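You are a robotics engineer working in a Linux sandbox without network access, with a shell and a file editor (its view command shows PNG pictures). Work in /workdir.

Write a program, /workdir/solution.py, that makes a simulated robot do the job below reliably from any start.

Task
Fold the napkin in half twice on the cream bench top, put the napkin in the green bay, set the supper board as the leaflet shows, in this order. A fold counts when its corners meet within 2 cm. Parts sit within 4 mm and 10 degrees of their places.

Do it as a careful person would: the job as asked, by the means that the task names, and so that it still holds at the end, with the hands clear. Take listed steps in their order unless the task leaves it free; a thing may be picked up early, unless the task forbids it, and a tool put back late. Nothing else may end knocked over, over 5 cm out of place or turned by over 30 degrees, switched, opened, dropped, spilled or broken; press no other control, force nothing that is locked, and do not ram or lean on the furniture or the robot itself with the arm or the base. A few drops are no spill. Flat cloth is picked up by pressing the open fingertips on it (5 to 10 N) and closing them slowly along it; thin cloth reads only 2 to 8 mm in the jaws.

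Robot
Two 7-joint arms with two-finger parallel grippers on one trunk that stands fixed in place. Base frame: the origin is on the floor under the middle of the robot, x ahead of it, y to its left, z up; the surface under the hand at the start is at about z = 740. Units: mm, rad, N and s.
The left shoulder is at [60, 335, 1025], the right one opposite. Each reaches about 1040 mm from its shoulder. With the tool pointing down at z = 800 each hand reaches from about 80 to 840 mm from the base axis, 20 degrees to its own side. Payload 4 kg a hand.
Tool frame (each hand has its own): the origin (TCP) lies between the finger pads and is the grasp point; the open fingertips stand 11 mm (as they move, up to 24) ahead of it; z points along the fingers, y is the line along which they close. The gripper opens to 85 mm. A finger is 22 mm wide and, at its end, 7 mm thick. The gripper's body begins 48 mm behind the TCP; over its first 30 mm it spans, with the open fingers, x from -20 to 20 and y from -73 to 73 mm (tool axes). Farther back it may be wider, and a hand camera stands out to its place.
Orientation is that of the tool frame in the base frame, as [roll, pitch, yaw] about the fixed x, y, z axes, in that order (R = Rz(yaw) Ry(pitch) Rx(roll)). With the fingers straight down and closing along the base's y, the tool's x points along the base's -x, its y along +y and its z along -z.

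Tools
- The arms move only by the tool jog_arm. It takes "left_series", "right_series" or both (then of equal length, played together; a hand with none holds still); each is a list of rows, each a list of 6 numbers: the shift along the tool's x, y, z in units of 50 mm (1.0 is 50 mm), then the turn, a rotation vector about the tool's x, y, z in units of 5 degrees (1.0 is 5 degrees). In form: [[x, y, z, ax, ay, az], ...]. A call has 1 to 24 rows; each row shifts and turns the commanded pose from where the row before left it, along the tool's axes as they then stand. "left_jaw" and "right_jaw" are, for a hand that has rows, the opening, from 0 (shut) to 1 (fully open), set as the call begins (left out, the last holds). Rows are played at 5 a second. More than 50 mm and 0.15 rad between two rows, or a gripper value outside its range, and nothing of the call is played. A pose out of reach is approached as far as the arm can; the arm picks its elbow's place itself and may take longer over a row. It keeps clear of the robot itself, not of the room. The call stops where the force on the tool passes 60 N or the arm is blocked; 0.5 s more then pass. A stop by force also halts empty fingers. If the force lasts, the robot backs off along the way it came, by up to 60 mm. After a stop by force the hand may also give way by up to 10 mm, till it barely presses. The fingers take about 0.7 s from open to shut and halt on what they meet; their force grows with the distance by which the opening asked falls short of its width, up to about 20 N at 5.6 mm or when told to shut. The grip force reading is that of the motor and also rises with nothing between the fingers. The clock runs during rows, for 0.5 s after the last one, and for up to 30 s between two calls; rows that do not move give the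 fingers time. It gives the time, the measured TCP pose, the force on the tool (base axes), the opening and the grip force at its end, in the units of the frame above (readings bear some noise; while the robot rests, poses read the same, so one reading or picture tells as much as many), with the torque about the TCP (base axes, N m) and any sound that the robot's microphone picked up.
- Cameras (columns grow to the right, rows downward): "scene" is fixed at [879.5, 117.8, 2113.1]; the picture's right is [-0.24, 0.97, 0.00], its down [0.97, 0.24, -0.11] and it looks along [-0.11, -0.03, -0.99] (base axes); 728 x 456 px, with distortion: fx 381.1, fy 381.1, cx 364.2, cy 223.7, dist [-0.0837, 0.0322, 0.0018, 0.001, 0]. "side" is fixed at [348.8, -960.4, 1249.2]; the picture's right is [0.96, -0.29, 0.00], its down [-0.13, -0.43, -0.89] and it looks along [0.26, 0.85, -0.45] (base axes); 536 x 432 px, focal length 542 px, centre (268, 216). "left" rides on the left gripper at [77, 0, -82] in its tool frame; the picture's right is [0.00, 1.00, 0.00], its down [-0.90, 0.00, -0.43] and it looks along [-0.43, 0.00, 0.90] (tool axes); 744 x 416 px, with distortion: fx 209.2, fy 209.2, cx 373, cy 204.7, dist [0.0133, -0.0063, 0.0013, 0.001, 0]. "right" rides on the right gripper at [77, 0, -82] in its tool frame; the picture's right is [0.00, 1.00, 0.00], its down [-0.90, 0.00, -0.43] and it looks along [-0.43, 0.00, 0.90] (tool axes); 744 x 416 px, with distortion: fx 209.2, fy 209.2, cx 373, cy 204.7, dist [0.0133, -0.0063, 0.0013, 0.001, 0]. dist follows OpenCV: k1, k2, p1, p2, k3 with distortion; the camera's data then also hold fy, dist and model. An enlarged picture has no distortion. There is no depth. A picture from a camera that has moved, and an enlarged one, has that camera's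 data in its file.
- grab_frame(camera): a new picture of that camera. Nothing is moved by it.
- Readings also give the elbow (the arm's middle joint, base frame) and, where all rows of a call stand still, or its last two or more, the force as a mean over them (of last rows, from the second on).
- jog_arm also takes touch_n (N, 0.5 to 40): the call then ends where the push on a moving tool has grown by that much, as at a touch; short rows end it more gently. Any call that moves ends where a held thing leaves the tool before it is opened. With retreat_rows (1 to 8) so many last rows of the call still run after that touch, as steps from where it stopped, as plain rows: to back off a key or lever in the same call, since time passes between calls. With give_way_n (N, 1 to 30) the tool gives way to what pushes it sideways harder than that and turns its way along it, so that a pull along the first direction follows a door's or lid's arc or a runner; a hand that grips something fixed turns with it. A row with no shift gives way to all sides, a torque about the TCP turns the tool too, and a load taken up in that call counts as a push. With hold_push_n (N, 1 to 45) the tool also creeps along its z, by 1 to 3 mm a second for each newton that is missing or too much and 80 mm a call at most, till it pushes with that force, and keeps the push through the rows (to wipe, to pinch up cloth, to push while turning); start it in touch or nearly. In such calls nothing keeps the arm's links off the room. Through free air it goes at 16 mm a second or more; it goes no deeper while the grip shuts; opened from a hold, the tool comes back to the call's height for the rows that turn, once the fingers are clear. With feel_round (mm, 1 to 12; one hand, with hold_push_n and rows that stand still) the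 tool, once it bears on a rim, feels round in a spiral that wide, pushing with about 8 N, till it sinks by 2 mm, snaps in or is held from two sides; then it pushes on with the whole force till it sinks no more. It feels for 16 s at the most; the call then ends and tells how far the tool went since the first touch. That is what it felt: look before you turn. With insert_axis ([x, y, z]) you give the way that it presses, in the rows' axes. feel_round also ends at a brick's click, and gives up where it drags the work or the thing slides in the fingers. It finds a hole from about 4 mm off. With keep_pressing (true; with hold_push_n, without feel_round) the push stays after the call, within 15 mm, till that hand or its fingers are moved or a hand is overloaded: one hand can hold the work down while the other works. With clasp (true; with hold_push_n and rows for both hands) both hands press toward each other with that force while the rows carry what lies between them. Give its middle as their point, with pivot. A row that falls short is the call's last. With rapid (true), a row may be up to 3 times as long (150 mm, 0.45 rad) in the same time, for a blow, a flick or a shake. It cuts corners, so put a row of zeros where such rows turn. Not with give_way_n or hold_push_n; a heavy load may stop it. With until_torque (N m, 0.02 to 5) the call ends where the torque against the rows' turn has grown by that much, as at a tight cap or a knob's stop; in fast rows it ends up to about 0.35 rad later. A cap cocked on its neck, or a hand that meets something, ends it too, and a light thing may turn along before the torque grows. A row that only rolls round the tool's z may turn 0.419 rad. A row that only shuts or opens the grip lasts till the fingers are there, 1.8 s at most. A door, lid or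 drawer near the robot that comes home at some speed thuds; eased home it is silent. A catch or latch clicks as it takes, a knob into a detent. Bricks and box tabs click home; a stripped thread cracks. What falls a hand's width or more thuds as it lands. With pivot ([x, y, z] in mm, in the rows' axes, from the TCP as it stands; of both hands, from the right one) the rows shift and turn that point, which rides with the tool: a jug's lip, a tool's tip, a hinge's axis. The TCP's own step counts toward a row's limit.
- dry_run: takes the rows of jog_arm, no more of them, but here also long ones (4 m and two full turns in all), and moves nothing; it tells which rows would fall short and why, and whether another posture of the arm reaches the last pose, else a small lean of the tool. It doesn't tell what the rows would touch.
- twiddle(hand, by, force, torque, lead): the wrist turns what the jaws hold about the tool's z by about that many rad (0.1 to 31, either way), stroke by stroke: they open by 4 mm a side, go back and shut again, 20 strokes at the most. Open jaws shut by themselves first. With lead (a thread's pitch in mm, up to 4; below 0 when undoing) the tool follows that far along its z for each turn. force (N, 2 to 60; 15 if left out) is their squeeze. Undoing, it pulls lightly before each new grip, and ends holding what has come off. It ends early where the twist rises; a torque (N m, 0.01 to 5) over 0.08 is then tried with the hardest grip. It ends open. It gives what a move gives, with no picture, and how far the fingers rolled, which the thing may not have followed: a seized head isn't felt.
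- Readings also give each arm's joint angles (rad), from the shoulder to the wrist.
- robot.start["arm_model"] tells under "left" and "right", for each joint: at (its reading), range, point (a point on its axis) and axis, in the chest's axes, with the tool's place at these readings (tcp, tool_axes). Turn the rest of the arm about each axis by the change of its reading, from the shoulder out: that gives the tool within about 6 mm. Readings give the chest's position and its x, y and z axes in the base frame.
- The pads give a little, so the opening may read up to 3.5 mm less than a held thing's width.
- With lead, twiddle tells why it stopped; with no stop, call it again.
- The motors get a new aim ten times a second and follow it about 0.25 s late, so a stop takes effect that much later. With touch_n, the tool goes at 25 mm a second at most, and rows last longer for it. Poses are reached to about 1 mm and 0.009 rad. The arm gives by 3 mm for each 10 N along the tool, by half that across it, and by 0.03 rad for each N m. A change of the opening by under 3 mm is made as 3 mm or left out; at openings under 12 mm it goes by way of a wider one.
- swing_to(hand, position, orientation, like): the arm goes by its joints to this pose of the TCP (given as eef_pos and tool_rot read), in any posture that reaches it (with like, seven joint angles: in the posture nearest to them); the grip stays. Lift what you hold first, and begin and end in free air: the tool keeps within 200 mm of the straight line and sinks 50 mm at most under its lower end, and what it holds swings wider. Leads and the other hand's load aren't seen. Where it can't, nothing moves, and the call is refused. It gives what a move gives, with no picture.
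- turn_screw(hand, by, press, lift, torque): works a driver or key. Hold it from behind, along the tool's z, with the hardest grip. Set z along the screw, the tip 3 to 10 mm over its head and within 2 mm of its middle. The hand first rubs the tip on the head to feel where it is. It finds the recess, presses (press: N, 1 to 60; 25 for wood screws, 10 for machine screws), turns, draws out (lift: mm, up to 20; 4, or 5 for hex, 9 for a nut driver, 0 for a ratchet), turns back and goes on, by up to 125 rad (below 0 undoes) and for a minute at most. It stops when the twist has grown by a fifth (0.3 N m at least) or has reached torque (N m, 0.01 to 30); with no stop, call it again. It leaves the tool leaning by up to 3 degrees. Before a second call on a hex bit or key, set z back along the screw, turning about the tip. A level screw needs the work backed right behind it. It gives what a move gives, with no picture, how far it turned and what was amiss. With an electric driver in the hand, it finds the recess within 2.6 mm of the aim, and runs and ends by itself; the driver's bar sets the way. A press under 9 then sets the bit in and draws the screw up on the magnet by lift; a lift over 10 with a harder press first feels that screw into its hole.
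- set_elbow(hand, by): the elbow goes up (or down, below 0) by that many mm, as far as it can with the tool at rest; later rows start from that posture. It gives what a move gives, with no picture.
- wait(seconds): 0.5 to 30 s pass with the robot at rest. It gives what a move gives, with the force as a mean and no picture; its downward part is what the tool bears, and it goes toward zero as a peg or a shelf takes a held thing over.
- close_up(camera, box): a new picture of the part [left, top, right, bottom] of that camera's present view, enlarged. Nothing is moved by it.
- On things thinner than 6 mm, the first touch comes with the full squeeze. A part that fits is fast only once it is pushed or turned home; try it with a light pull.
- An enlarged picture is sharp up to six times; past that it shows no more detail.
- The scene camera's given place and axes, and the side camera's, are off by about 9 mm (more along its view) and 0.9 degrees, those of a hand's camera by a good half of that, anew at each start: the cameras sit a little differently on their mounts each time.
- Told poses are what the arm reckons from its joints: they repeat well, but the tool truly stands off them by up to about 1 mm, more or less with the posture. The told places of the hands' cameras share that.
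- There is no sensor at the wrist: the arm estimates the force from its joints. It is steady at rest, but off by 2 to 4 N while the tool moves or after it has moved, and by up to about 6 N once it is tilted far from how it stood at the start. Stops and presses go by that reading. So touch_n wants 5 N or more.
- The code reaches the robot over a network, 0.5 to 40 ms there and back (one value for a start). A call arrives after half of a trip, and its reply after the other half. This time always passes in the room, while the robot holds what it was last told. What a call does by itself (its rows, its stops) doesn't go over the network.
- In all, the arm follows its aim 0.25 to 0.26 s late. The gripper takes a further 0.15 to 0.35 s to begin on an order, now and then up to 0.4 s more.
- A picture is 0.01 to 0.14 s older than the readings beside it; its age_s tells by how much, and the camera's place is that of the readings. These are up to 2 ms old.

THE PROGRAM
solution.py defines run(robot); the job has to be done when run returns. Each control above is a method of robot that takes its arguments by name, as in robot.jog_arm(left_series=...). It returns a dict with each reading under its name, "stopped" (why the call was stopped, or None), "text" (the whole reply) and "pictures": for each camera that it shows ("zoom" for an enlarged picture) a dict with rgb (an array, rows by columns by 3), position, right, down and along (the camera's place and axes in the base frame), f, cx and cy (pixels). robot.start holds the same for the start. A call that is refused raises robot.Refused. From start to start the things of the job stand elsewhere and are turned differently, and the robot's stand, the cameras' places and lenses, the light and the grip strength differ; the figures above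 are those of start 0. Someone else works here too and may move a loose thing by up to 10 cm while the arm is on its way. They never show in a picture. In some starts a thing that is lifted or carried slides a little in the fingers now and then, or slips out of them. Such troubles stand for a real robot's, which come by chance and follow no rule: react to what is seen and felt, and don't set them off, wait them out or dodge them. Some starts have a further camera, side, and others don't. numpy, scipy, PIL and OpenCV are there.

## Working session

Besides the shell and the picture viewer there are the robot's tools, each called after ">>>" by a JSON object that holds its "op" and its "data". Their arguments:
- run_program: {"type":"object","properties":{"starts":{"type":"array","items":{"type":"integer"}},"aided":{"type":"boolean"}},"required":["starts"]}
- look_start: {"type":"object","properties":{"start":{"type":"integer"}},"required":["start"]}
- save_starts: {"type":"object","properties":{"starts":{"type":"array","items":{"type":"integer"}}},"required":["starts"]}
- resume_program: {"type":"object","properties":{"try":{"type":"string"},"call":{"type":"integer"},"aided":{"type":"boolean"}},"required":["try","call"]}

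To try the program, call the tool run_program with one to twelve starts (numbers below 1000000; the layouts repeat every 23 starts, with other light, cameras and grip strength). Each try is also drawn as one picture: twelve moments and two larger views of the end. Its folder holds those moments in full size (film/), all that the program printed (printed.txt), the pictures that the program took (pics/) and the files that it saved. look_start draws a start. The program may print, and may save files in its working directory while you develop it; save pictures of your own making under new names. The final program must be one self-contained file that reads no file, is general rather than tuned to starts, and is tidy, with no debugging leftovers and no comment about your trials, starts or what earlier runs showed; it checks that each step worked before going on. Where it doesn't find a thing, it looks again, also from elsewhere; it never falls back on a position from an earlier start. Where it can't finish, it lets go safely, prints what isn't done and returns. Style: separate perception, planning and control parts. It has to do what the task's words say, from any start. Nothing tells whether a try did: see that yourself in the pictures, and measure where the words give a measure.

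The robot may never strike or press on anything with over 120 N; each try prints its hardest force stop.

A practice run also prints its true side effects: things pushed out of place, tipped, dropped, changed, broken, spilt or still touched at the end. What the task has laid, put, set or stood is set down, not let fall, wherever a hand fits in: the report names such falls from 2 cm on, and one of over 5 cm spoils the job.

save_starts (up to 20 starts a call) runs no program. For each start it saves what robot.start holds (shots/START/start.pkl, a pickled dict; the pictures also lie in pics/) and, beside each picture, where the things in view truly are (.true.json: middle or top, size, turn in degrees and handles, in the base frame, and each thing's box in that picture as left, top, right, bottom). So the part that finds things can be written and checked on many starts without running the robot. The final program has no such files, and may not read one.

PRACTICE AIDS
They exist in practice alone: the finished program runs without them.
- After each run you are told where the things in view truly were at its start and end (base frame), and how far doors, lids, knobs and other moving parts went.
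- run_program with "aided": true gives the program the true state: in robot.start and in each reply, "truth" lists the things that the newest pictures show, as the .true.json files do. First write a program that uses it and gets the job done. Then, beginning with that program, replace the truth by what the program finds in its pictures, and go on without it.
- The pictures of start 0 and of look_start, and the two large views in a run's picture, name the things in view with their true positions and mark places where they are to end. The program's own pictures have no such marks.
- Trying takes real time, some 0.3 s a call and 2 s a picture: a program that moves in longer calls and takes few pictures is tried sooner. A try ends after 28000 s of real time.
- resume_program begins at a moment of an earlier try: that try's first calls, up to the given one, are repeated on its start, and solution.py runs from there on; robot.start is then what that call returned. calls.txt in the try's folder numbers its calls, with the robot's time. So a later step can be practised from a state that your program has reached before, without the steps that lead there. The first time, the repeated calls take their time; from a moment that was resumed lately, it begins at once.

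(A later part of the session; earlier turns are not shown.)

```bash
cd /workdir; for s in 0 18 5; do echo "=== $s"; grep -v station runs/088_start$s/log.txt | sed -e 's/, /,/g' | cut -c1-600; done
```

```text
=== 0
rest [-0.5,-0.01,0.27,1.71,-0.0,1.24,0.02] [-0.78,0.0,-0.01,1.7,-0.01,1.24,0.03]
HALF 157 0.04 [(-0.1,0.25),(0.2,0.25)]
  swing right True 7 [1.42,0.9,0.18,1.36,1.32,0.81,-0.59] [1.0,0.8,-0.4,1.8,1.3,1.0,0.0]
  swing left True 8 [-1.94,1.24,-1.49,2.28,1.96,0.28,0.85] [-1.4,0.8,-0.4,1.8,1.2,1.0,0.0]
{'stopped': None,'text': 'left hand would fall short: row 2 (row 2: joint 4 at its end (1 is at the shoulder); short by 343.0 mm and 0.0 rad; no clear posture reaches the last pose from here)','left hand would fall short': 'row 2 (row 2: joint 4 at its end (1 is at the shoulder); short by 343.0 mm and 0.0 rad; no clear posture reaches the last pose from here)','pictures': {}}
   entry 2 [(1,[-2.13,2.02,-1.1,2.13,2.53,0.14,1.21]),(1,[1.59,1.45,0.39,1.23,1.48,0.9,-1.13])]
   hang 4 [(2,[-0.96,0.2,-0.2,1.58,2.83,-1.19,-0.7]),(1,[0.98,0.85,-0.56,0.6,0.73,1.44,0.34])]
   lay1 2 [(1,[-1.01,0.79,-0.65,1.67,2.56,-0.2,-0.33]),(0,[0.87,1.15,-0.28,0.69,1.05,0.83,0.21])]
   lay2 2 [(1,[-1.46,1.12,-1.03,2.06,2.73,0.21,-0.05]),(1,[1.18,1.08,0.13,1.18,1.16,0.58,-0.4])]
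   land 1 [(1,[-1.6,1.29,-1.06,2.15,2.67,0.31,0.19]),(1,[1.3,1.13,0.2,1.25,1.22,0.57,-0.6])]
   leave 1 [(1,[-1.79,0.93,-1.15,2.25,2.42,0.06,0.27]),(1,[1.35,0.92,0.13,1.33,1.12,0.71,-0.47])]
   twisted right [0.68,-0.16,1.3,1.74,0.18,1.25,-0.16]
rest [0.34,0.32,0.73,1.55,2.9,-1.2,-2.9] [-0.76,-0.0,0.01,1.71,-0.0,1.23,0.02]
HALF 75 0.32 [(-0.4,0.25),(0.6,0.25)]
  swing right True 8 [1.06,0.97,-0.35,1.38,2.09,0.78,-0.91] [0.9,0.8,-0.4,1.8,1.4,1.0,0.0]
  swing left True 10 [-1.85,1.04,-1.21,2.17,2.57,-0.3,0.23] [-1.4,0.8,-0.4,1.8,1.3,1.0,0.0]
   entry 3 [(1,[-1.94,1.79,-0.93,2.04,2.63,-0.24,0.99]),(0,[1.19,1.45,-0.21,1.23,2.43,1.12,-1.24])]
   hang 3 [(1,[-1.12,0.27,-0.36,1.57,2.69,-1.36,-0.62]),(1,[0.78,0.93,-1.0,0.78,1.0,1.04,0.2])]
   lay1 3 [(3,[-1.0,0.86,-0.63,1.58,2.42,-0.52,-0.16]),(1,[0.72,1.27,-0.68,0.66,1.35,0.51,0.24])]
   lay2 2 [(1,[-1.4,1.1,-0.91,1.95,2.38,-0.22,0.3]),(1,[0.87,1.18,-0.41,1.15,2.08,0.52,-0.83])]
   land 1 [(0,[-1.53,1.24,-0.92,2.04,2.42,-0.13,0.44]),(0,[0.92,1.24,-0.44,1.23,2.24,0.64,-1.02])]
   leave 1 [(1,[-1.7,0.91,-0.97,2.15,2.45,-0.36,0.27]),(2,[0.97,1.03,-0.47,1.35,2.0,0.69,-0.86])]
rest [0.25,0.32,0.67,1.53,2.91,-1.21,-2.92] [-0.62,-0.0,0.14,1.71,-0.01,1.24,0.02]
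  delivery left 0.26 crowd 0.0 -0.1 0.25 466.0 -45 [0.8,0.8,0.8,0.8,0.8,0.9,0.9,0.9]
  swing left True [-1.94,1.12,-1.35,2.21,1.78,0.07,1.03]
   entry 3 [(2,[-2.11,1.95,-1.09,2.07,2.36,0.05,1.33])]
   carry 9 [(0,[0.28,0.98,-0.05,0.61,2.66,-0.95,-0.87])]
   bed 4 [(2,[-0.2,0.96,-0.5,1.66,2.4,-0.2,-0.07])]
   quit 1 [(1,[-0.22,0.67,-0.4,1.72,2.48,-0.44,-0.24])]
   twisted left [0.5,0.56,2.02,1.74,2.5,-1.52,-2.37]
   refused left it found no way there; nothing moved
rest [0.5,0.56,2.02,1.74,2.5,-1.52,-2.37] [-0.62,-0.0,0.14,1.71,-0.01,1.24,0.02]
=== 18
rest [-0.33,-0.01,0.43,1.71,0.0,1.24,0.02] [0.1,-0.03,0.85,1.73,0.02,1.23,-0.0]
HALF 157 0.54 [(-0.4,0.4),(0.1,0.25)]
  swing right True 7 [0.64,1.04,-1.1,1.8,1.98,1.69,-0.74] [1.0,0.8,-0.4,1.8,1.2,1.0,0.0]
  swing left True 7 [-1.71,0.89,-1.31,2.34,2.4,-0.07,0.11] [-1.2,0.8,-0.4,1.8,1.1,1.0,0.0]
{'stopped': None,'text': 'left hand would fall short: row 2 (row 2: joint 4 at its end (1 is at the shoulder); short by 359.0 mm and 0.0 rad; no clear posture reaches the last pose from here)','left hand would fall short': 'row 2 (row 2: joint 4 at its end (1 is at the shoulder); short by 359.0 mm and 0.0 rad; no clear posture reaches the last pose from here)','pictures': {}}
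   entry 2 [(2,[-1.87,1.92,-1.02,2.32,2.76,0.28,0.8]),(1,[1.03,1.41,-0.45,1.7,2.14,1.69,-1.32])]
   hang 4 [(1,[-0.98,0.13,-0.36,1.75,2.62,-1.27,-0.71]),(2,[0.48,0.73,-1.18,1.13,1.02,1.53,0.12])]
   lay1 2 [(1,[-0.95,0.84,-0.77,1.76,2.34,-0.28,-0.14]),(1,[0.45,1.03,-0.83,1.25,1.68,1.02,-0.15])]
   lay2 2 [(1,[-1.37,1.25,-1.15,2.16,2.46,0.21,0.2]),(1,[0.59,1.06,-0.75,1.63,1.92,1.16,-0.7])]
   land 1 [(1,[-1.48,1.4,-1.1,2.26,2.62,0.29,0.23]),(1,[0.66,1.14,-0.74,1.71,1.99,1.24,-0.88])]
   leave 1 [(1,[-1.55,0.81,-1.08,2.32,2.34,-0.13,0.12]),(1,[0.69,0.93,-0.86,1.79,1.77,1.32,-0.79])]
rest [0.44,0.28,0.44,1.56,3.0,-1.19,-3.01] [-0.7,-0.0,0.05,1.71,0.0,1.24,0.0]
HALF 75 0.6 [(-0.7,0.4),(0.3,0.25)]
  swing right True 8 [0.78,0.96,-0.84,1.67,2.02,1.33,-0.78] [1.0,0.8,-0.4,1.8,1.3,1.0,0.0]
  swing left True 11 [-1.57,0.96,-1.18,2.25,2.46,-0.34,0.11] [-1.1,0.8,-0.4,1.8,1.3,1.0,0.0]
   entry 3 [(1,[-1.66,1.77,-0.92,2.17,2.57,-0.1,0.89]),(2,[1.0,1.46,-0.55,1.56,2.37,1.61,-1.15])]
   hang 4 [(2,[-1.08,0.25,-0.5,1.79,2.48,-1.35,-0.63]),(1,[0.56,0.86,-1.32,1.04,1.2,1.43,0.06])]
   lay1 3 [(0,[-0.89,0.94,-0.7,1.64,2.29,-0.59,-0.06]),(1,[0.48,1.16,-0.99,1.1,1.79,0.93,-0.07])]
   lay2 2 [(1,[-1.24,1.21,-0.93,2.02,2.22,-0.27,0.45]),(1,[0.59,1.19,-0.89,1.48,2.1,1.1,-0.65])]
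   land 1 [(1,[-1.35,1.36,-0.94,2.12,2.24,-0.15,0.6]),(1,[0.66,1.24,-0.85,1.56,2.16,1.17,-0.79])]
   leave 2 [(1,[-1.49,1.02,-0.99,2.28,2.24,-0.32,0.44]),(1,[0.68,1.06,-0.98,1.65,1.98,1.28,-0.72])]
rest [0.46,0.27,0.53,1.58,2.97,-1.18,-2.97] [-1.73,0.82,-2.06,1.68,0.91,1.73,-0.98]
  delivery right 0.23 crowd 0.0 0.1 0.25 309.0 -45 [0.8,0.8,0.8,0.8,0.8,0.9,0.9,0.9]
   twisted left [0.72,0.31,1.89,1.73,2.76,-1.34,-2.67]
   refused left it found no way there; nothing moved
  swing right True [1.39,0.86,0.12,1.44,1.32,0.92,-0.61]
   entry 2 [(1,[1.57,1.41,0.34,1.33,1.48,0.97,-1.16])]
   carry 5 [(1,[0.39,0.86,0.09,0.86,0.65,1.05,0.25])]
   bed 3 [(2,[0.79,1.0,0.22,1.36,0.74,0.74,-0.41])]
   quit 1 [(0,[0.83,0.83,0.16,1.31,0.67,0.97,-0.29])]
rest [0.71,0.31,1.89,1.73,2.76,-1.34,-2.67] [0.05,-0.03,0.81,1.73,0.01,1.23,0.01]
=== 5
rest [0.04,-0.02,0.8,1.72,0.02,1.24,0.0] [-0.59,-0.02,0.18,1.72,0.0,1.24,0.02]
HALF 157 0.09 [(-0.1,0.25),(0.1,0.25)]
  swing left True 8 [-0.32,1.25,-1.34,1.68,2.19,0.43,0.45] [0.0,0.8,-0.4,1.8,1.2,1.0,0.0]
  swing right True 5 [1.21,0.58,0.46,2.23,1.33,0.86,-1.16] [0.6,0.8,-0.4,1.8,1.2,1.0,0.0]
{'stopped': None,'text': 'left hand would fall short: row 2 (row 2: joint 4 at its end (1 is at the shoulder); short by 628.0 mm and 0.0 rad; no clear posture reaches the last pose from here)','left hand would fall short': 'row 2 (row 2: joint 4 at its end (1 is at the shoulder); short by 628.0 mm and 0.0 rad; no clear posture reaches the last pose from here)','pictures': {}}
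   entry 2 [(2,[-0.44,2.13,-1.54,1.65,3.0,0.41,0.63]),(1,[1.36,1.41,0.47,2.04,1.32,0.8,-1.74])]
   hang 4 [(2,[0.16,1.03,-1.5,0.58,1.1,1.6,1.56]),(1,[0.48,0.1,-0.01,1.7,0.36,1.16,0.2])]
   lay1 3 [(2,[0.26,1.47,-1.48,0.54,1.3,0.68,1.67]),(1,[0.66,0.64,0.71,1.98,1.28,0.18,-0.57])]
   lay2 2 [(1,[-0.04,1.41,-1.23,1.2,1.58,0.47,1.11]),(1,[1.26,1.15,1.21,2.23,0.96,-0.22,-0.8])]
   land 2 [(0,[-0.13,1.43,-1.16,1.4,1.94,0.4,0.74]),(1,[1.37,1.24,1.11,2.25,0.86,-0.18,-0.87])]
   leave 2 [(1,[-0.26,1.22,-1.24,1.6,1.76,0.46,0.78]),(1,[1.46,0.75,0.94,2.25,0.96,0.34,-0.8])]
rest [-2.0,0.35,-1.65,1.66,0.43,1.32,-0.43] [0.37,0.5,0.34,1.22,-0.19,1.31,0.14]
HALF 75 0.51 [(-0.1,0.25),(0.8,0.25)]
  swing left True 7 [-0.32,1.3,-1.4,1.68,2.14,0.49,0.54] [0.0,0.8,-0.4,1.8,1.2,1.0,0.0]
  swing right True 8 [0.06,0.87,-0.79,2.33,2.5,1.48,-1.4] [0.3,0.8,-0.4,1.8,1.5,1.0,0.0]
   entry 2 [(1,[-0.43,2.15,-1.57,1.64,2.97,0.42,0.7]),(1,[0.76,1.43,0.05,2.1,2.45,1.66,-2.04])]
   hang 4 [(2,[0.15,1.06,-1.63,0.62,1.23,1.63,1.51]),(3,[0.88,0.14,0.58,1.98,2.42,-0.25,-1.91])]
   lay1 4 [(2,[0.29,1.48,-1.6,0.5,1.43,0.75,1.67]),(1,[-0.56,0.95,-0.87,1.94,2.8,0.66,-1.23])]
   lay2 2 [(1,[-0.05,1.5,-1.41,1.2,1.74,0.6,1.1]),(1,[-0.3,1.17,-0.82,2.18,2.86,1.25,-1.32])]
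   land 1 [(1,[-0.16,1.54,-1.35,1.4,1.98,0.56,0.87]),(0,[-0.17,1.32,-0.78,2.22,2.88,1.48,-1.37])]
   leave 1 [(1,[-0.28,1.35,-1.44,1.61,1.86,0.66,0.83]),(0,[-0.1,1.1,-1.0,2.32,2.56,1.51,-1.33])]
rest [-1.89,0.56,-1.81,1.67,0.67,1.46,-0.69] [-0.17,0.95,-1.34,0.87,1.01,1.67,-0.45]
  delivery right 0.23 crowd 0.0 0.1 0.25 330.0 -45 [0.8,0.8,0.8,0.8,0.8,0.9,0.9,0.9]
  swing right True [1.03,0.82,0.31,1.58,1.07,1.02,-0.69]
   entry 2 [(0,[1.14,1.4,0.39,1.43,1.15,1.05,-1.14])]
   carry 5 [(4,[-0.09,0.48,0.44,1.62,0.67,0.73,0.05])]
   bed 3 [(2,[0.42,0.85,0.53,1.94,0.71,0.45,-0.67])]
   quit 1 [(1,[0.47,0.6,0.45,1.86,0.62,0.79,-0.51])]
rest [-1.88,0.56,-1.81,1.67,0.66,1.46,-0.69] [0.01,-0.04,0.75,1.74,0.03,1.24,-0.01]
```

```bash
cd /workdir && ls && wc -l src/*.py
```

```text
__pycache__
cal031.pkl
cal036.pkl
clothlib.py
cm.py
dev.py
dev_board.py
dev_cloth.py
dev_load.py
devlib.py
e52.py
e55.py
e56.py
e57.py
e62.py
e63.py
e64.py
e67.py
e69.py
e70.py
e71.py
e72.py
e73.py
e74.py
e75.py
e76.py
e78.py
e80.py
e82.py
e83.py
e84.py
e85.py
e88.py
ed.py
ex.py
exp.py
exp_fold2.py
facelib.py
geo.py
lg.py
lib0.py
log.txt
lx.sh
mk.sh
mont.py
om.py
pics
pk.py
runs
shots
solution.py
src
src_073
src_077
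src_079
src_082
src_085
src_086
start0
t1.py
t10.py
t11.py
t12.py
t13.py
t14.py
t15.py
t2.py
t20.py
t21.py
t22.py
t23.py
t24.py
t25.py
t26.py
t3.py
t30.py
t31.py
t32.py
t33.py
t34.py
t35.py
t36.py
t37.py
t38.py
t4.py
t5.py
t6.py
t7.py
t8.py
t9.py
tru.py
v
   127 src/1_geometry.py
   128 src/2_things.py
   425 src/3_perception.py
   229 src/4_perception_cloth.py
   200 src/5_planning.py
   378 src/6_planning_cloth.py
   223 src/7_control.py
   313 src/8_job_board.py
   333 src/9_job_cloth.py
  2356 total
```

```bash
cd /workdir && for s in 19 1 20; do echo == $s; cat runs/088_start$s/log.txt | cut -c1-220; done; cat e88.py
```

```text
== 19
rest [0.15, -0.03, 0.89, 1.73, 0.03, 1.23, -0.02] [-0.83, -0.01, -0.06, 1.72, -0.0, 1.24, 0.02]
  station 157 337.0 [0.4, 0.2, 0.1, 0.1, 0.1, 1.1, 1.5, 3.2]
HALF 157 0.01 [(-0.1, 0.25), (0.1, 0.25)]
  swing left True 6 [-0.22, 0.85, -0.65, 1.75, 1.06, -0.3, 1.22] [-0.1, 0.8, -0.4, 1.8, 1.2, 1.0, 0.0]
  swing right True 6 [1.36, 0.67, 0.54, 2.04, 1.06, 0.89, -0.94] [0.7, 0.8, -0.4, 1.8, 1.2, 1.0, 0.0]
{'stopped': None, 'text': 'left hand would fall short: row 2 (row 2: joint 4 at its end (1 is at the shoulder); short by 622.0 mm and 0.0 rad; no clear posture reaches the last pose from here)', 'left hand would fall sho
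   entry 2 [(1, [-0.13, 1.38, -0.37, 1.7, 0.88, -0.99, 1.73]), (2, [1.45, 1.4, 0.5, 1.86, 1.04, 0.85, -1.42])]
   hang 5 [(1, [0.0, 0.84, -1.0, 0.76, 0.55, 1.42, 1.73]), (0, [0.55, 0.19, -0.12, 1.58, 0.4, 1.24, 0.02])]
   lay1 3 [(1, [0.22, 1.3, -0.96, 0.54, 0.61, 0.74, 1.89]), (1, [0.64, 0.61, 0.42, 1.91, 1.22, 0.45, -0.58])]
   lay2 2 [(1, [-0.08, 1.19, -0.82, 1.32, 0.82, 0.14, 1.6]), (2, [1.1, 0.86, 0.64, 2.09, 1.37, 0.39, -1.18])]
   land 2 [(1, [-0.09, 1.16, -0.65, 1.5, 0.83, -0.07, 1.55]), (1, [1.2, 0.97, 0.59, 2.09, 1.32, 0.41, -1.3])]
   leave 2 [(1, [-0.27, 0.96, -0.83, 1.68, 0.85, 0.03, 1.5]), (1, [1.24, 0.66, 0.43, 2.06, 1.02, 0.74, -0.93])]
rest [-1.47, 0.04, -0.73, 1.68, 0.03, 1.24, -0.02] [0.33, 0.54, 0.09, 1.14, -0.05, 1.32, 0.04]
  station 75 315.0 [1.0, 0.7, 0.5, 0.5, 0.4, 0.4, 0.4, 0.5, 0.5, 0.5, 0.5, 0.6, 0.6, 1.1, 1.9, 3.4]
HALF 75 0.33 [(-0.4, 0.25), (0.6, 0.25)]
  swing left True 8 [-0.36, 1.08, -1.05, 1.71, 2.27, -0.14, 0.24] [-0.1, 0.8, -0.4, 1.8, 1.3, 1.0, 0.0]
  swing right True 7 [0.3, 0.82, -0.85, 2.33, 2.03, 1.61, -1.43] [0.6, 0.8, -0.4, 1.8, 1.4, 1.0, 0.0]
   entry 3 [(2, [-0.52, 1.97, -1.32, 1.65, 2.73, 0.04, 0.74]), (2, [0.86, 1.41, -0.17, 2.09, 2.07, 1.69, -1.95])]
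   hang 4 [(1, [0.36, 0.69, 0.08, 0.88, 2.57, -1.46, -0.99]), (1, [-0.64, 0.22, -1.38, 1.92, 0.8, 0.64, -0.29])]
   lay1 4 [(1, [0.39, 1.23, -0.1, 0.56, 2.35, -0.88, -0.64]), (1, [-0.4, 0.77, -0.81, 2.1, 2.44, 0.82, -1.19])]
   lay2 2 [(1, [0.12, 1.11, -0.44, 1.29, 2.14, -0.47, 0.03]), (1, [-0.05, 1.05, -0.78, 2.3, 2.46, 1.42, -1.46])]
   land 1 [(0, [-0.03, 1.18, -0.61, 1.46, 2.05, -0.33, 0.31]), (1, [0.11, 1.21, -0.74, 2.31, 2.44, 1.6, -1.58])]
   leave 2 [(0, [-0.13, 0.91, -0.62, 1.66, 2.07, -0.38, 0.19]), (0, [0.18, 0.96, -0.98, 2.34, 2.09, 1.58, -1.48])]
   twisted left [-0.23, -0.02, 0.44, 1.65, 3.07, -1.35, -2.95]
rest [0.14, -0.03, 0.89, 1.72, 0.02, 1.24, -0.0] [-0.32, 0.85, -1.42, 1.2, 0.93, 1.57, -0.6]
  delivery right 0.23 crowd 0.0 0.1 0.25 341.0 -45 [0.8, 0.8, 0.8, 0.8, 0.8, 0.9, 0.9, 0.9]
  swing right True [1.1, 0.84, 0.3, 1.52, 1.01, 1.1, -0.68]
   entry 2 [(1, [1.2, 1.41, 0.36, 1.35, 1.06, 1.14, -1.07])]
   carry 6 [(2, [0.04, 0.39, 0.51, 1.78, 0.74, 0.71, -0.06])]
   bed 4 [(1, [0.52, 0.82, 0.54, 2.03, 0.72, 0.45, -0.77])]
   quit 1 [(1, [0.59, 0.56, 0.47, 1.95, 0.62, 0.8, -0.62])]
rest [0.14, -0.02, 0.89, 1.72, 0.02, 1.24, -0.0] [0.14, -0.06, 0.87, 1.74, 0.05, 1.23, -0.03]
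== 1
rest [-0.28, -0.01, 0.48, 1.72, 0.01, 1.23, 0.01] [0.09, -0.02, 0.84, 1.72, 0.01, 1.24, 0.0]
  station 157 234.0 [1.2, 1.1, 1.2, 2.0, 3.5, 5.5, 6.1, 7.5, 8.9, 11.5, 13.9, 16.4]
HALF 157 0.9 [(-0.3, 0.25), (0.8, 0.55)]
  swing right True 7 [0.62, 1.06, -0.95, 1.48, 1.13, 0.05, 0.73] [0.8, 0.8, -0.4, 1.8, 1.2, 1.0, 0.0]
  swing left True 6 [-2.5, 0.56, 0.12, 2.28, -0.92, 1.32, -1.96] [-2.9, 0.8, -0.4, 1.8, 1.3, 1.0, 0.0]
{'stopped': None, 'text': "left hand would fall short: row 2 (row 2: the arm would meet the robot's body; short by 735.0 mm and 0.0 rad; no clear posture reaches the last pose from here; it does with the tool turned by [
   entry 2 [(1, [-2.69, 1.36, -0.01, 2.06, -0.99, 1.17, -1.42]), (0, [0.94, 1.31, -0.3, 1.53, 0.66, -0.78, 1.21])]
   hang 5 [(1, [-0.88, 0.52, 1.93, 1.84, -0.64, 1.94, -2.58]), (2, [0.63, 0.98, -1.25, 1.07, 0.49, 0.84, 1.06])]
   lay1 3 [(1, [-1.02, 0.85, 1.24, 2.14, -1.52, 1.7, -2.38]), (2, [0.81, 1.56, -1.46, 0.54, 0.75, 0.47, 1.92])]
   lay2 2 [(1, [-1.51, 1.01, 1.0, 2.33, -1.41, 1.71, -1.75]), (1, [0.66, 1.42, -1.0, 1.18, 0.78, 0.01, 1.44])]
   land 1 [(0, [-1.67, 1.16, 0.94, 2.33, -1.39, 1.7, -1.54]), (2, [0.68, 1.39, -0.83, 1.36, 0.72, -0.21, 1.41])]
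   leave 1 [(1, [-1.76, 0.86, 1.12, 2.33, -1.04, 1.7, -1.64]), (1, [0.7, 1.08, -0.74, 1.61, 0.52, -0.28, 1.36])]
rest [-0.5, -0.27, 0.39, 2.07, 0.12, 1.18, -0.17] [-2.01, 0.25, -1.54, 1.67, 0.32, 1.27, -0.31]
  station 75 172.0 [3.6, 2.3, 2.1, 2.8, 4.1, 6.1, 6.5, 7.8, 9.1, 11.0, 12.8, 13.8, 15.0, 16.9, 17.1, 19.6, 24.1, 29.7, 35.1, 42.6]
HALF 75 1.96 [(-0.9, 0.55), (0.8, 0.7)]
  swing right True 8 [0.61, 1.21, -1.23, 1.33, 1.08, 0.39, 0.84] [0.8, 0.8, -0.4, 1.8, 1.1, 1.0, 0.0]
  swing left True 6 [-1.56, 0.74, 0.88, 2.27, -0.71, 1.71, -2.02] [-2.5, 0.8, -0.4, 1.8, 1.3, 1.0, 0.0]
   entry 3 [(1, [-1.89, 1.36, 0.47, 2.14, -1.0, 1.43, -1.48]), (1, [0.96, 1.28, -0.33, 1.45, 0.77, -0.58, 0.98])]
   hang 4 [(1, [-1.08, 0.36, 1.31, 2.02, -0.45, 2.01, -2.73]), (1, [0.67, 0.98, -1.24, 1.06, 0.51, 0.82, 1.03])]
   lay1 3 [(2, [-1.2, 0.87, 0.7, 1.99, -1.26, 1.76, -2.41]), (1, [0.85, 1.56, -1.41, 0.51, 0.67, 0.43, 1.98])]
   lay2 2 [(1, [-1.47, 1.1, 0.69, 2.19, -1.12, 1.69, -1.85]), (1, [0.7, 1.42, -1.0, 1.14, 0.73, 0.03, 1.46])]
   land 1 [(0, [-1.58, 1.25, 0.68, 2.19, -1.09, 1.62, -1.67]), (1, [0.73, 1.38, -0.8, 1.33, 0.67, -0.22, 1.42])]
   leave 1 [(1, [-1.65, 1.0, 0.88, 2.3, -0.78, 1.68, -1.66]), (1, [0.75, 1.08, -0.71, 1.6, 0.48, -0.31, 1.37])]
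rest [-0.71, -0.26, 0.08, 2.08, 0.03, 1.17, -0.02] [-1.42, 0.04, -0.7, 1.68, 0.03, 1.24, -0.03]
  delivery left 0.25 crowd 0.0 -0.1 0.25 418.0 45 [0.8, 0.8, 0.8, 0.8, 0.8, 0.9, 0.9, 0.9]
  swing left True [-2.56, 0.52, 0.09, 2.33, 2.06, -1.24, 1.25]
   entry 2 [(1, [-2.75, 1.36, -0.01, 2.1, 1.97, -1.17, 1.84])]
   carry 6 [(2, [-2.62, -1.19, -1.28, 1.6, 2.17, -1.08, -1.94])]
   bed 3 [(1, [-2.19, -1.57, -1.5, 1.77, 1.98, -1.08, -2.37])]
   quit 1 [(0, [-2.13, -1.42, -1.34, 1.66, 2.19, -1.28, -2.43])]
   twisted left [-2.76, -0.61, -1.17, 1.68, 2.43, -1.56, -2.31]
rest [-1.41, 0.02, -0.65, 1.69, 0.01, 1.23, 0.01] [-1.42, 0.04, -0.69, 1.68, 0.03, 1.24, -0.03]
== 20
rest [-0.33, -0.02, 0.44, 1.72, 0.0, 1.23, 0.02] [0.09, -0.02, 0.84, 1.72, 0.02, 1.24, -0.0]
  station 157 215.0 [1.7, 2.8, 4.7, 6.1, 6.9, 7.9, 9.7, 12.1, 12.9, 14.0, 17.6, 19.8]
HALF 157 1.3 [(-0.2, 0.25), (0.9, 0.55)]
  swing right True 7 [0.57, 1.27, -1.24, 1.41, 1.35, 0.2, 0.74] [0.8, 0.8, -0.4, 1.8, 1.3, 1.0, 0.0]
  swing left True 6 [-2.55, 0.54, 0.06, 2.27, -0.99, 1.27, -1.97] [-2.9, 0.8, -0.4, 1.8, 1.3, 1.0, 0.0]
{'stopped': None, 'text': "left hand would fall short: row 2 (row 2: the arm would meet the robot's body; short by 507.0 mm and 0.0 rad; no clear posture reaches the last pose from here)", 'left hand would fall short': "
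   entry 3 [(1, [-2.74, 1.35, -0.03, 2.07, -1.07, 1.16, -1.39]), (1, [0.89, 1.39, -0.43, 1.42, 0.85, -0.7, 1.16])]
   hang 5 [(1, [-0.84, 0.43, 1.89, 1.83, -0.66, 1.81, -2.67]), (0, [0.63, 1.08, -1.36, 1.07, 0.56, 0.79, 1.05])]
   lay1 4 [(1, [-1.04, 0.81, 1.21, 2.14, -1.56, 1.59, -2.38]), (2, [0.85, 1.74, -1.88, 0.52, 0.83, 0.41, 2.46])]
   lay2 2 [(0, [-1.5, 1.01, 1.03, 2.33, -1.49, 1.71, -1.76]), (2, [0.66, 1.58, -1.26, 1.04, 0.74, 0.18, 1.71])]
   land 2 [(0, [-1.68, 1.16, 0.96, 2.34, -1.47, 1.73, -1.54]), (0, [0.63, 1.57, -1.09, 1.25, 0.74, -0.05, 1.64])]
   leave 1 [(0, [-1.77, 0.85, 1.14, 2.32, -1.11, 1.71, -1.66]), (1, [0.64, 1.23, -0.94, 1.54, 0.54, -0.2, 1.52])]
rest [-0.44, -0.26, 0.5, 2.06, 0.17, 1.18, -0.22] [-2.03, 0.23, -1.51, 1.68, 0.27, 1.26, -0.27]
  station 75 133.0 [2.5, 3.5, 5.3, 6.6, 7.2, 8.2, 9.8, 12.1, 12.9, 13.5, 16.5, 17.1, 18.5, 20.7, 25.4, 30.1, 36.9, 43.4, 51.1, 62.2]
HALF 75 2.07 [(-0.8, 0.55), (0.9, 0.55)]
  swing right True 9 [0.57, 1.27, -1.24, 1.4, 1.34, 0.21, 0.76] [0.8, 0.8, -0.4, 1.8, 1.3, 1.0, 0.0]
  swing left True 6 [-1.48, 0.74, 1.07, 2.31, -0.72, 1.75, -1.94] [-2.5, 0.8, -0.4, 1.8, 1.2, 1.0, 0.0]
   entry 3 [(1, [-1.9, 1.36, 0.54, 2.2, -1.07, 1.46, -1.39]), (1, [0.89, 1.39, -0.42, 1.43, 0.84, -0.71, 1.16])]
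   hang 4 [(1, [-0.95, 0.35, 1.5, 2.02, -0.46, 1.99, -2.72]), (1, [0.63, 1.07, -1.37, 1.08, 0.58, 0.79, 1.04])]
   lay1 4 [(1, [-1.14, 0.85, 0.82, 2.05, -1.31, 1.75, -2.39]), (3, [0.86, 1.76, -1.93, 0.51, 0.9, 0.42, 2.45])]
   lay2 2 [(1, [-1.44, 1.09, 0.78, 2.25, -1.17, 1.7, -1.79]), (1, [0.66, 1.59, -1.27, 1.05, 0.78, 0.18, 1.68])]
   land 1 [(0, [-1.58, 1.25, 0.75, 2.25, -1.14, 1.65, -1.59]), (1, [0.63, 1.57, -1.1, 1.25, 0.78, -0.04, 1.6])]
   leave 2 [(1, [-1.65, 0.99, 0.97, 2.34, -0.8, 1.69, -1.61]), (1, [0.64, 1.22, -0.92, 1.54, 0.57, -0.2, 1.49])]
rest [-0.58, -0.27, 0.21, 2.08, 0.07, 1.18, -0.07] [-2.03, 0.24, -1.54, 1.67, 0.3, 1.28, -0.3]
  delivery left 0.23 crowd 0.0 -0.1 0.25 379.0 45 [0.8, 0.8, 0.8, 0.8, 0.8, 0.9, 0.9, 0.9]
  swing left True [-2.54, 0.53, 0.1, 2.29, 2.07, -1.26, 1.22]
   entry 2 [(1, [-2.74, 1.35, -0.0, 2.08, 1.96, -1.2, 1.82])]
   carry 5 [(4, [-2.66, -1.1, -1.35, 1.68, 2.19, -0.95, -1.84])]
   bed 3 [(1, [-2.21, -1.47, -1.61, 1.91, 2.0, -0.9, -2.26])]
   quit 1 [(1, [-2.11, -1.34, -1.4, 1.83, 2.23, -1.11, -2.34])]
   twisted left [-2.76, -0.57, -1.21, 1.68, 2.46, -1.53, -2.35]
rest [-1.39, 0.02, -0.63, 1.69, 0.01, 1.24, 0.01] [-2.02, 0.24, -1.54, 1.67, 0.3, 1.28, -0.3]
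def run(robot):
    rig = Rig(Spy(robot)); rig.look('scene'); bench = true_bench(); front = bench.along(-350).along(-8)
    bay = Spy.me.truth['green bay']; c = above(bay['top']); yaw = np.radians(bay['yaw'])
    board = Pose.level(c + 100 * toward(yaw), yaw)
    parts = [Part(k, Pose.level(t['centre'], 0)) for t in Spy.me.last for k in KINDS if k.name == t['name']]
    room = Room(Surroundings(bench, board, parts)); near = front.out([150, 330, 0])
    J = lambda h: np.round(rig.reading[h + '_joint angles'], 2).tolist()
    rig.rest(*HANDS); DBG('rest', J('left'), J('right'))
    hands = sorted(HANDS, key=lambda hand: -norm(near - rig.arms[hand].shoulder))
    def go(ways, tag, step=45):
        t = rig.reading['time']; rig.follow(ways, step=step, opening=JAWS if tag == 'entry' else 0)
        DBG('  ', tag, round(rig.reading['time'] - t), [(round(norm(rig.pose(h).p - w[-1].p)), J(h)) for h, w in ways.items()])
    for half in (157, 75):
        frame = plan_station(rig.arms, room, front, near, half); cost, clamps = plan_clamps(rig.arms, room, frame, half)
        DBG('HALF', half, round(cost, 2), [(round(c.swing, 1), c.tilt) for c in clamps])
        E = {c.hand: c.entry(frame) for c in clamps}
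        for h in hands:
            t = rig.reading['time']; ok = rig.swing(h, E[h][0]); DBG('  swing', h, ok, round(rig.reading['time'] - t), J(h), np.round(rig.arms[h].posture(E[h][0]), 1).tolist())
            if not ok: rig.travel(h, E[h][0], 200); DBG('  travel', rig.is_at(h, E[h][0]), J(h))
        if half == 157:
            a, b = rig.pose('left'), E['left'][2].moved([900, 0, 0])
            r = robot.dry_run(left_series=[np.r_[a.into(E['left'][2].p) / 50, 0, 0, 0].tolist(), np.r_[a.into(b.p) / 50, 0, 0, 0].tolist()]); DBG({k: v for k, v in r.items() if k != 'truth'})
        go(E, 'entry')
        for tag, stops in (('hang', HANGING), ('lay1', LAYING[:4]), ('lay2', LAYING[4:]), ('land', [(x + 45, h + 10, t) for x, h, t in LANDING]), ('leave', [(x + 45, h, t) for x, h, t in LEAVING])):
            go({c.hand: c.poses(frame, stops) for c in clamps}, tag)
        rig.rest(hands[0]); rig.travel(hands[1], rig.arms[hands[1]].vantage(rig.cameras[hands[1]], frame.out([100, 0, 0]), 400, lean=0.15, aim=0.3)); DBG('rest', J('left'), J('right'))
    plan = plan_delivery(rig.arms, room, front, near); h = plan.clamp.hand; rig.rest(other(h)); E = plan.clamp.entry(plan.station)
    ok = rig.swing(h, E[0]); DBG('  swing', h, ok, J(h))
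    if not ok: rig.travel(h, E[0], 200); DBG('  travel', rig.is_at(h, E[0]), J(h))
    go({h: E}, 'entry'); way = plan.way(plan.station); go({h: way[:-7]}, 'carry'); go({h: way[-7:]}, 'bed'); go({h: plan.clamp.poses(plan.bed, QUITTING)}, 'quit')
    rig.rest(h); DBG('rest', J('left'), J('right'))
```

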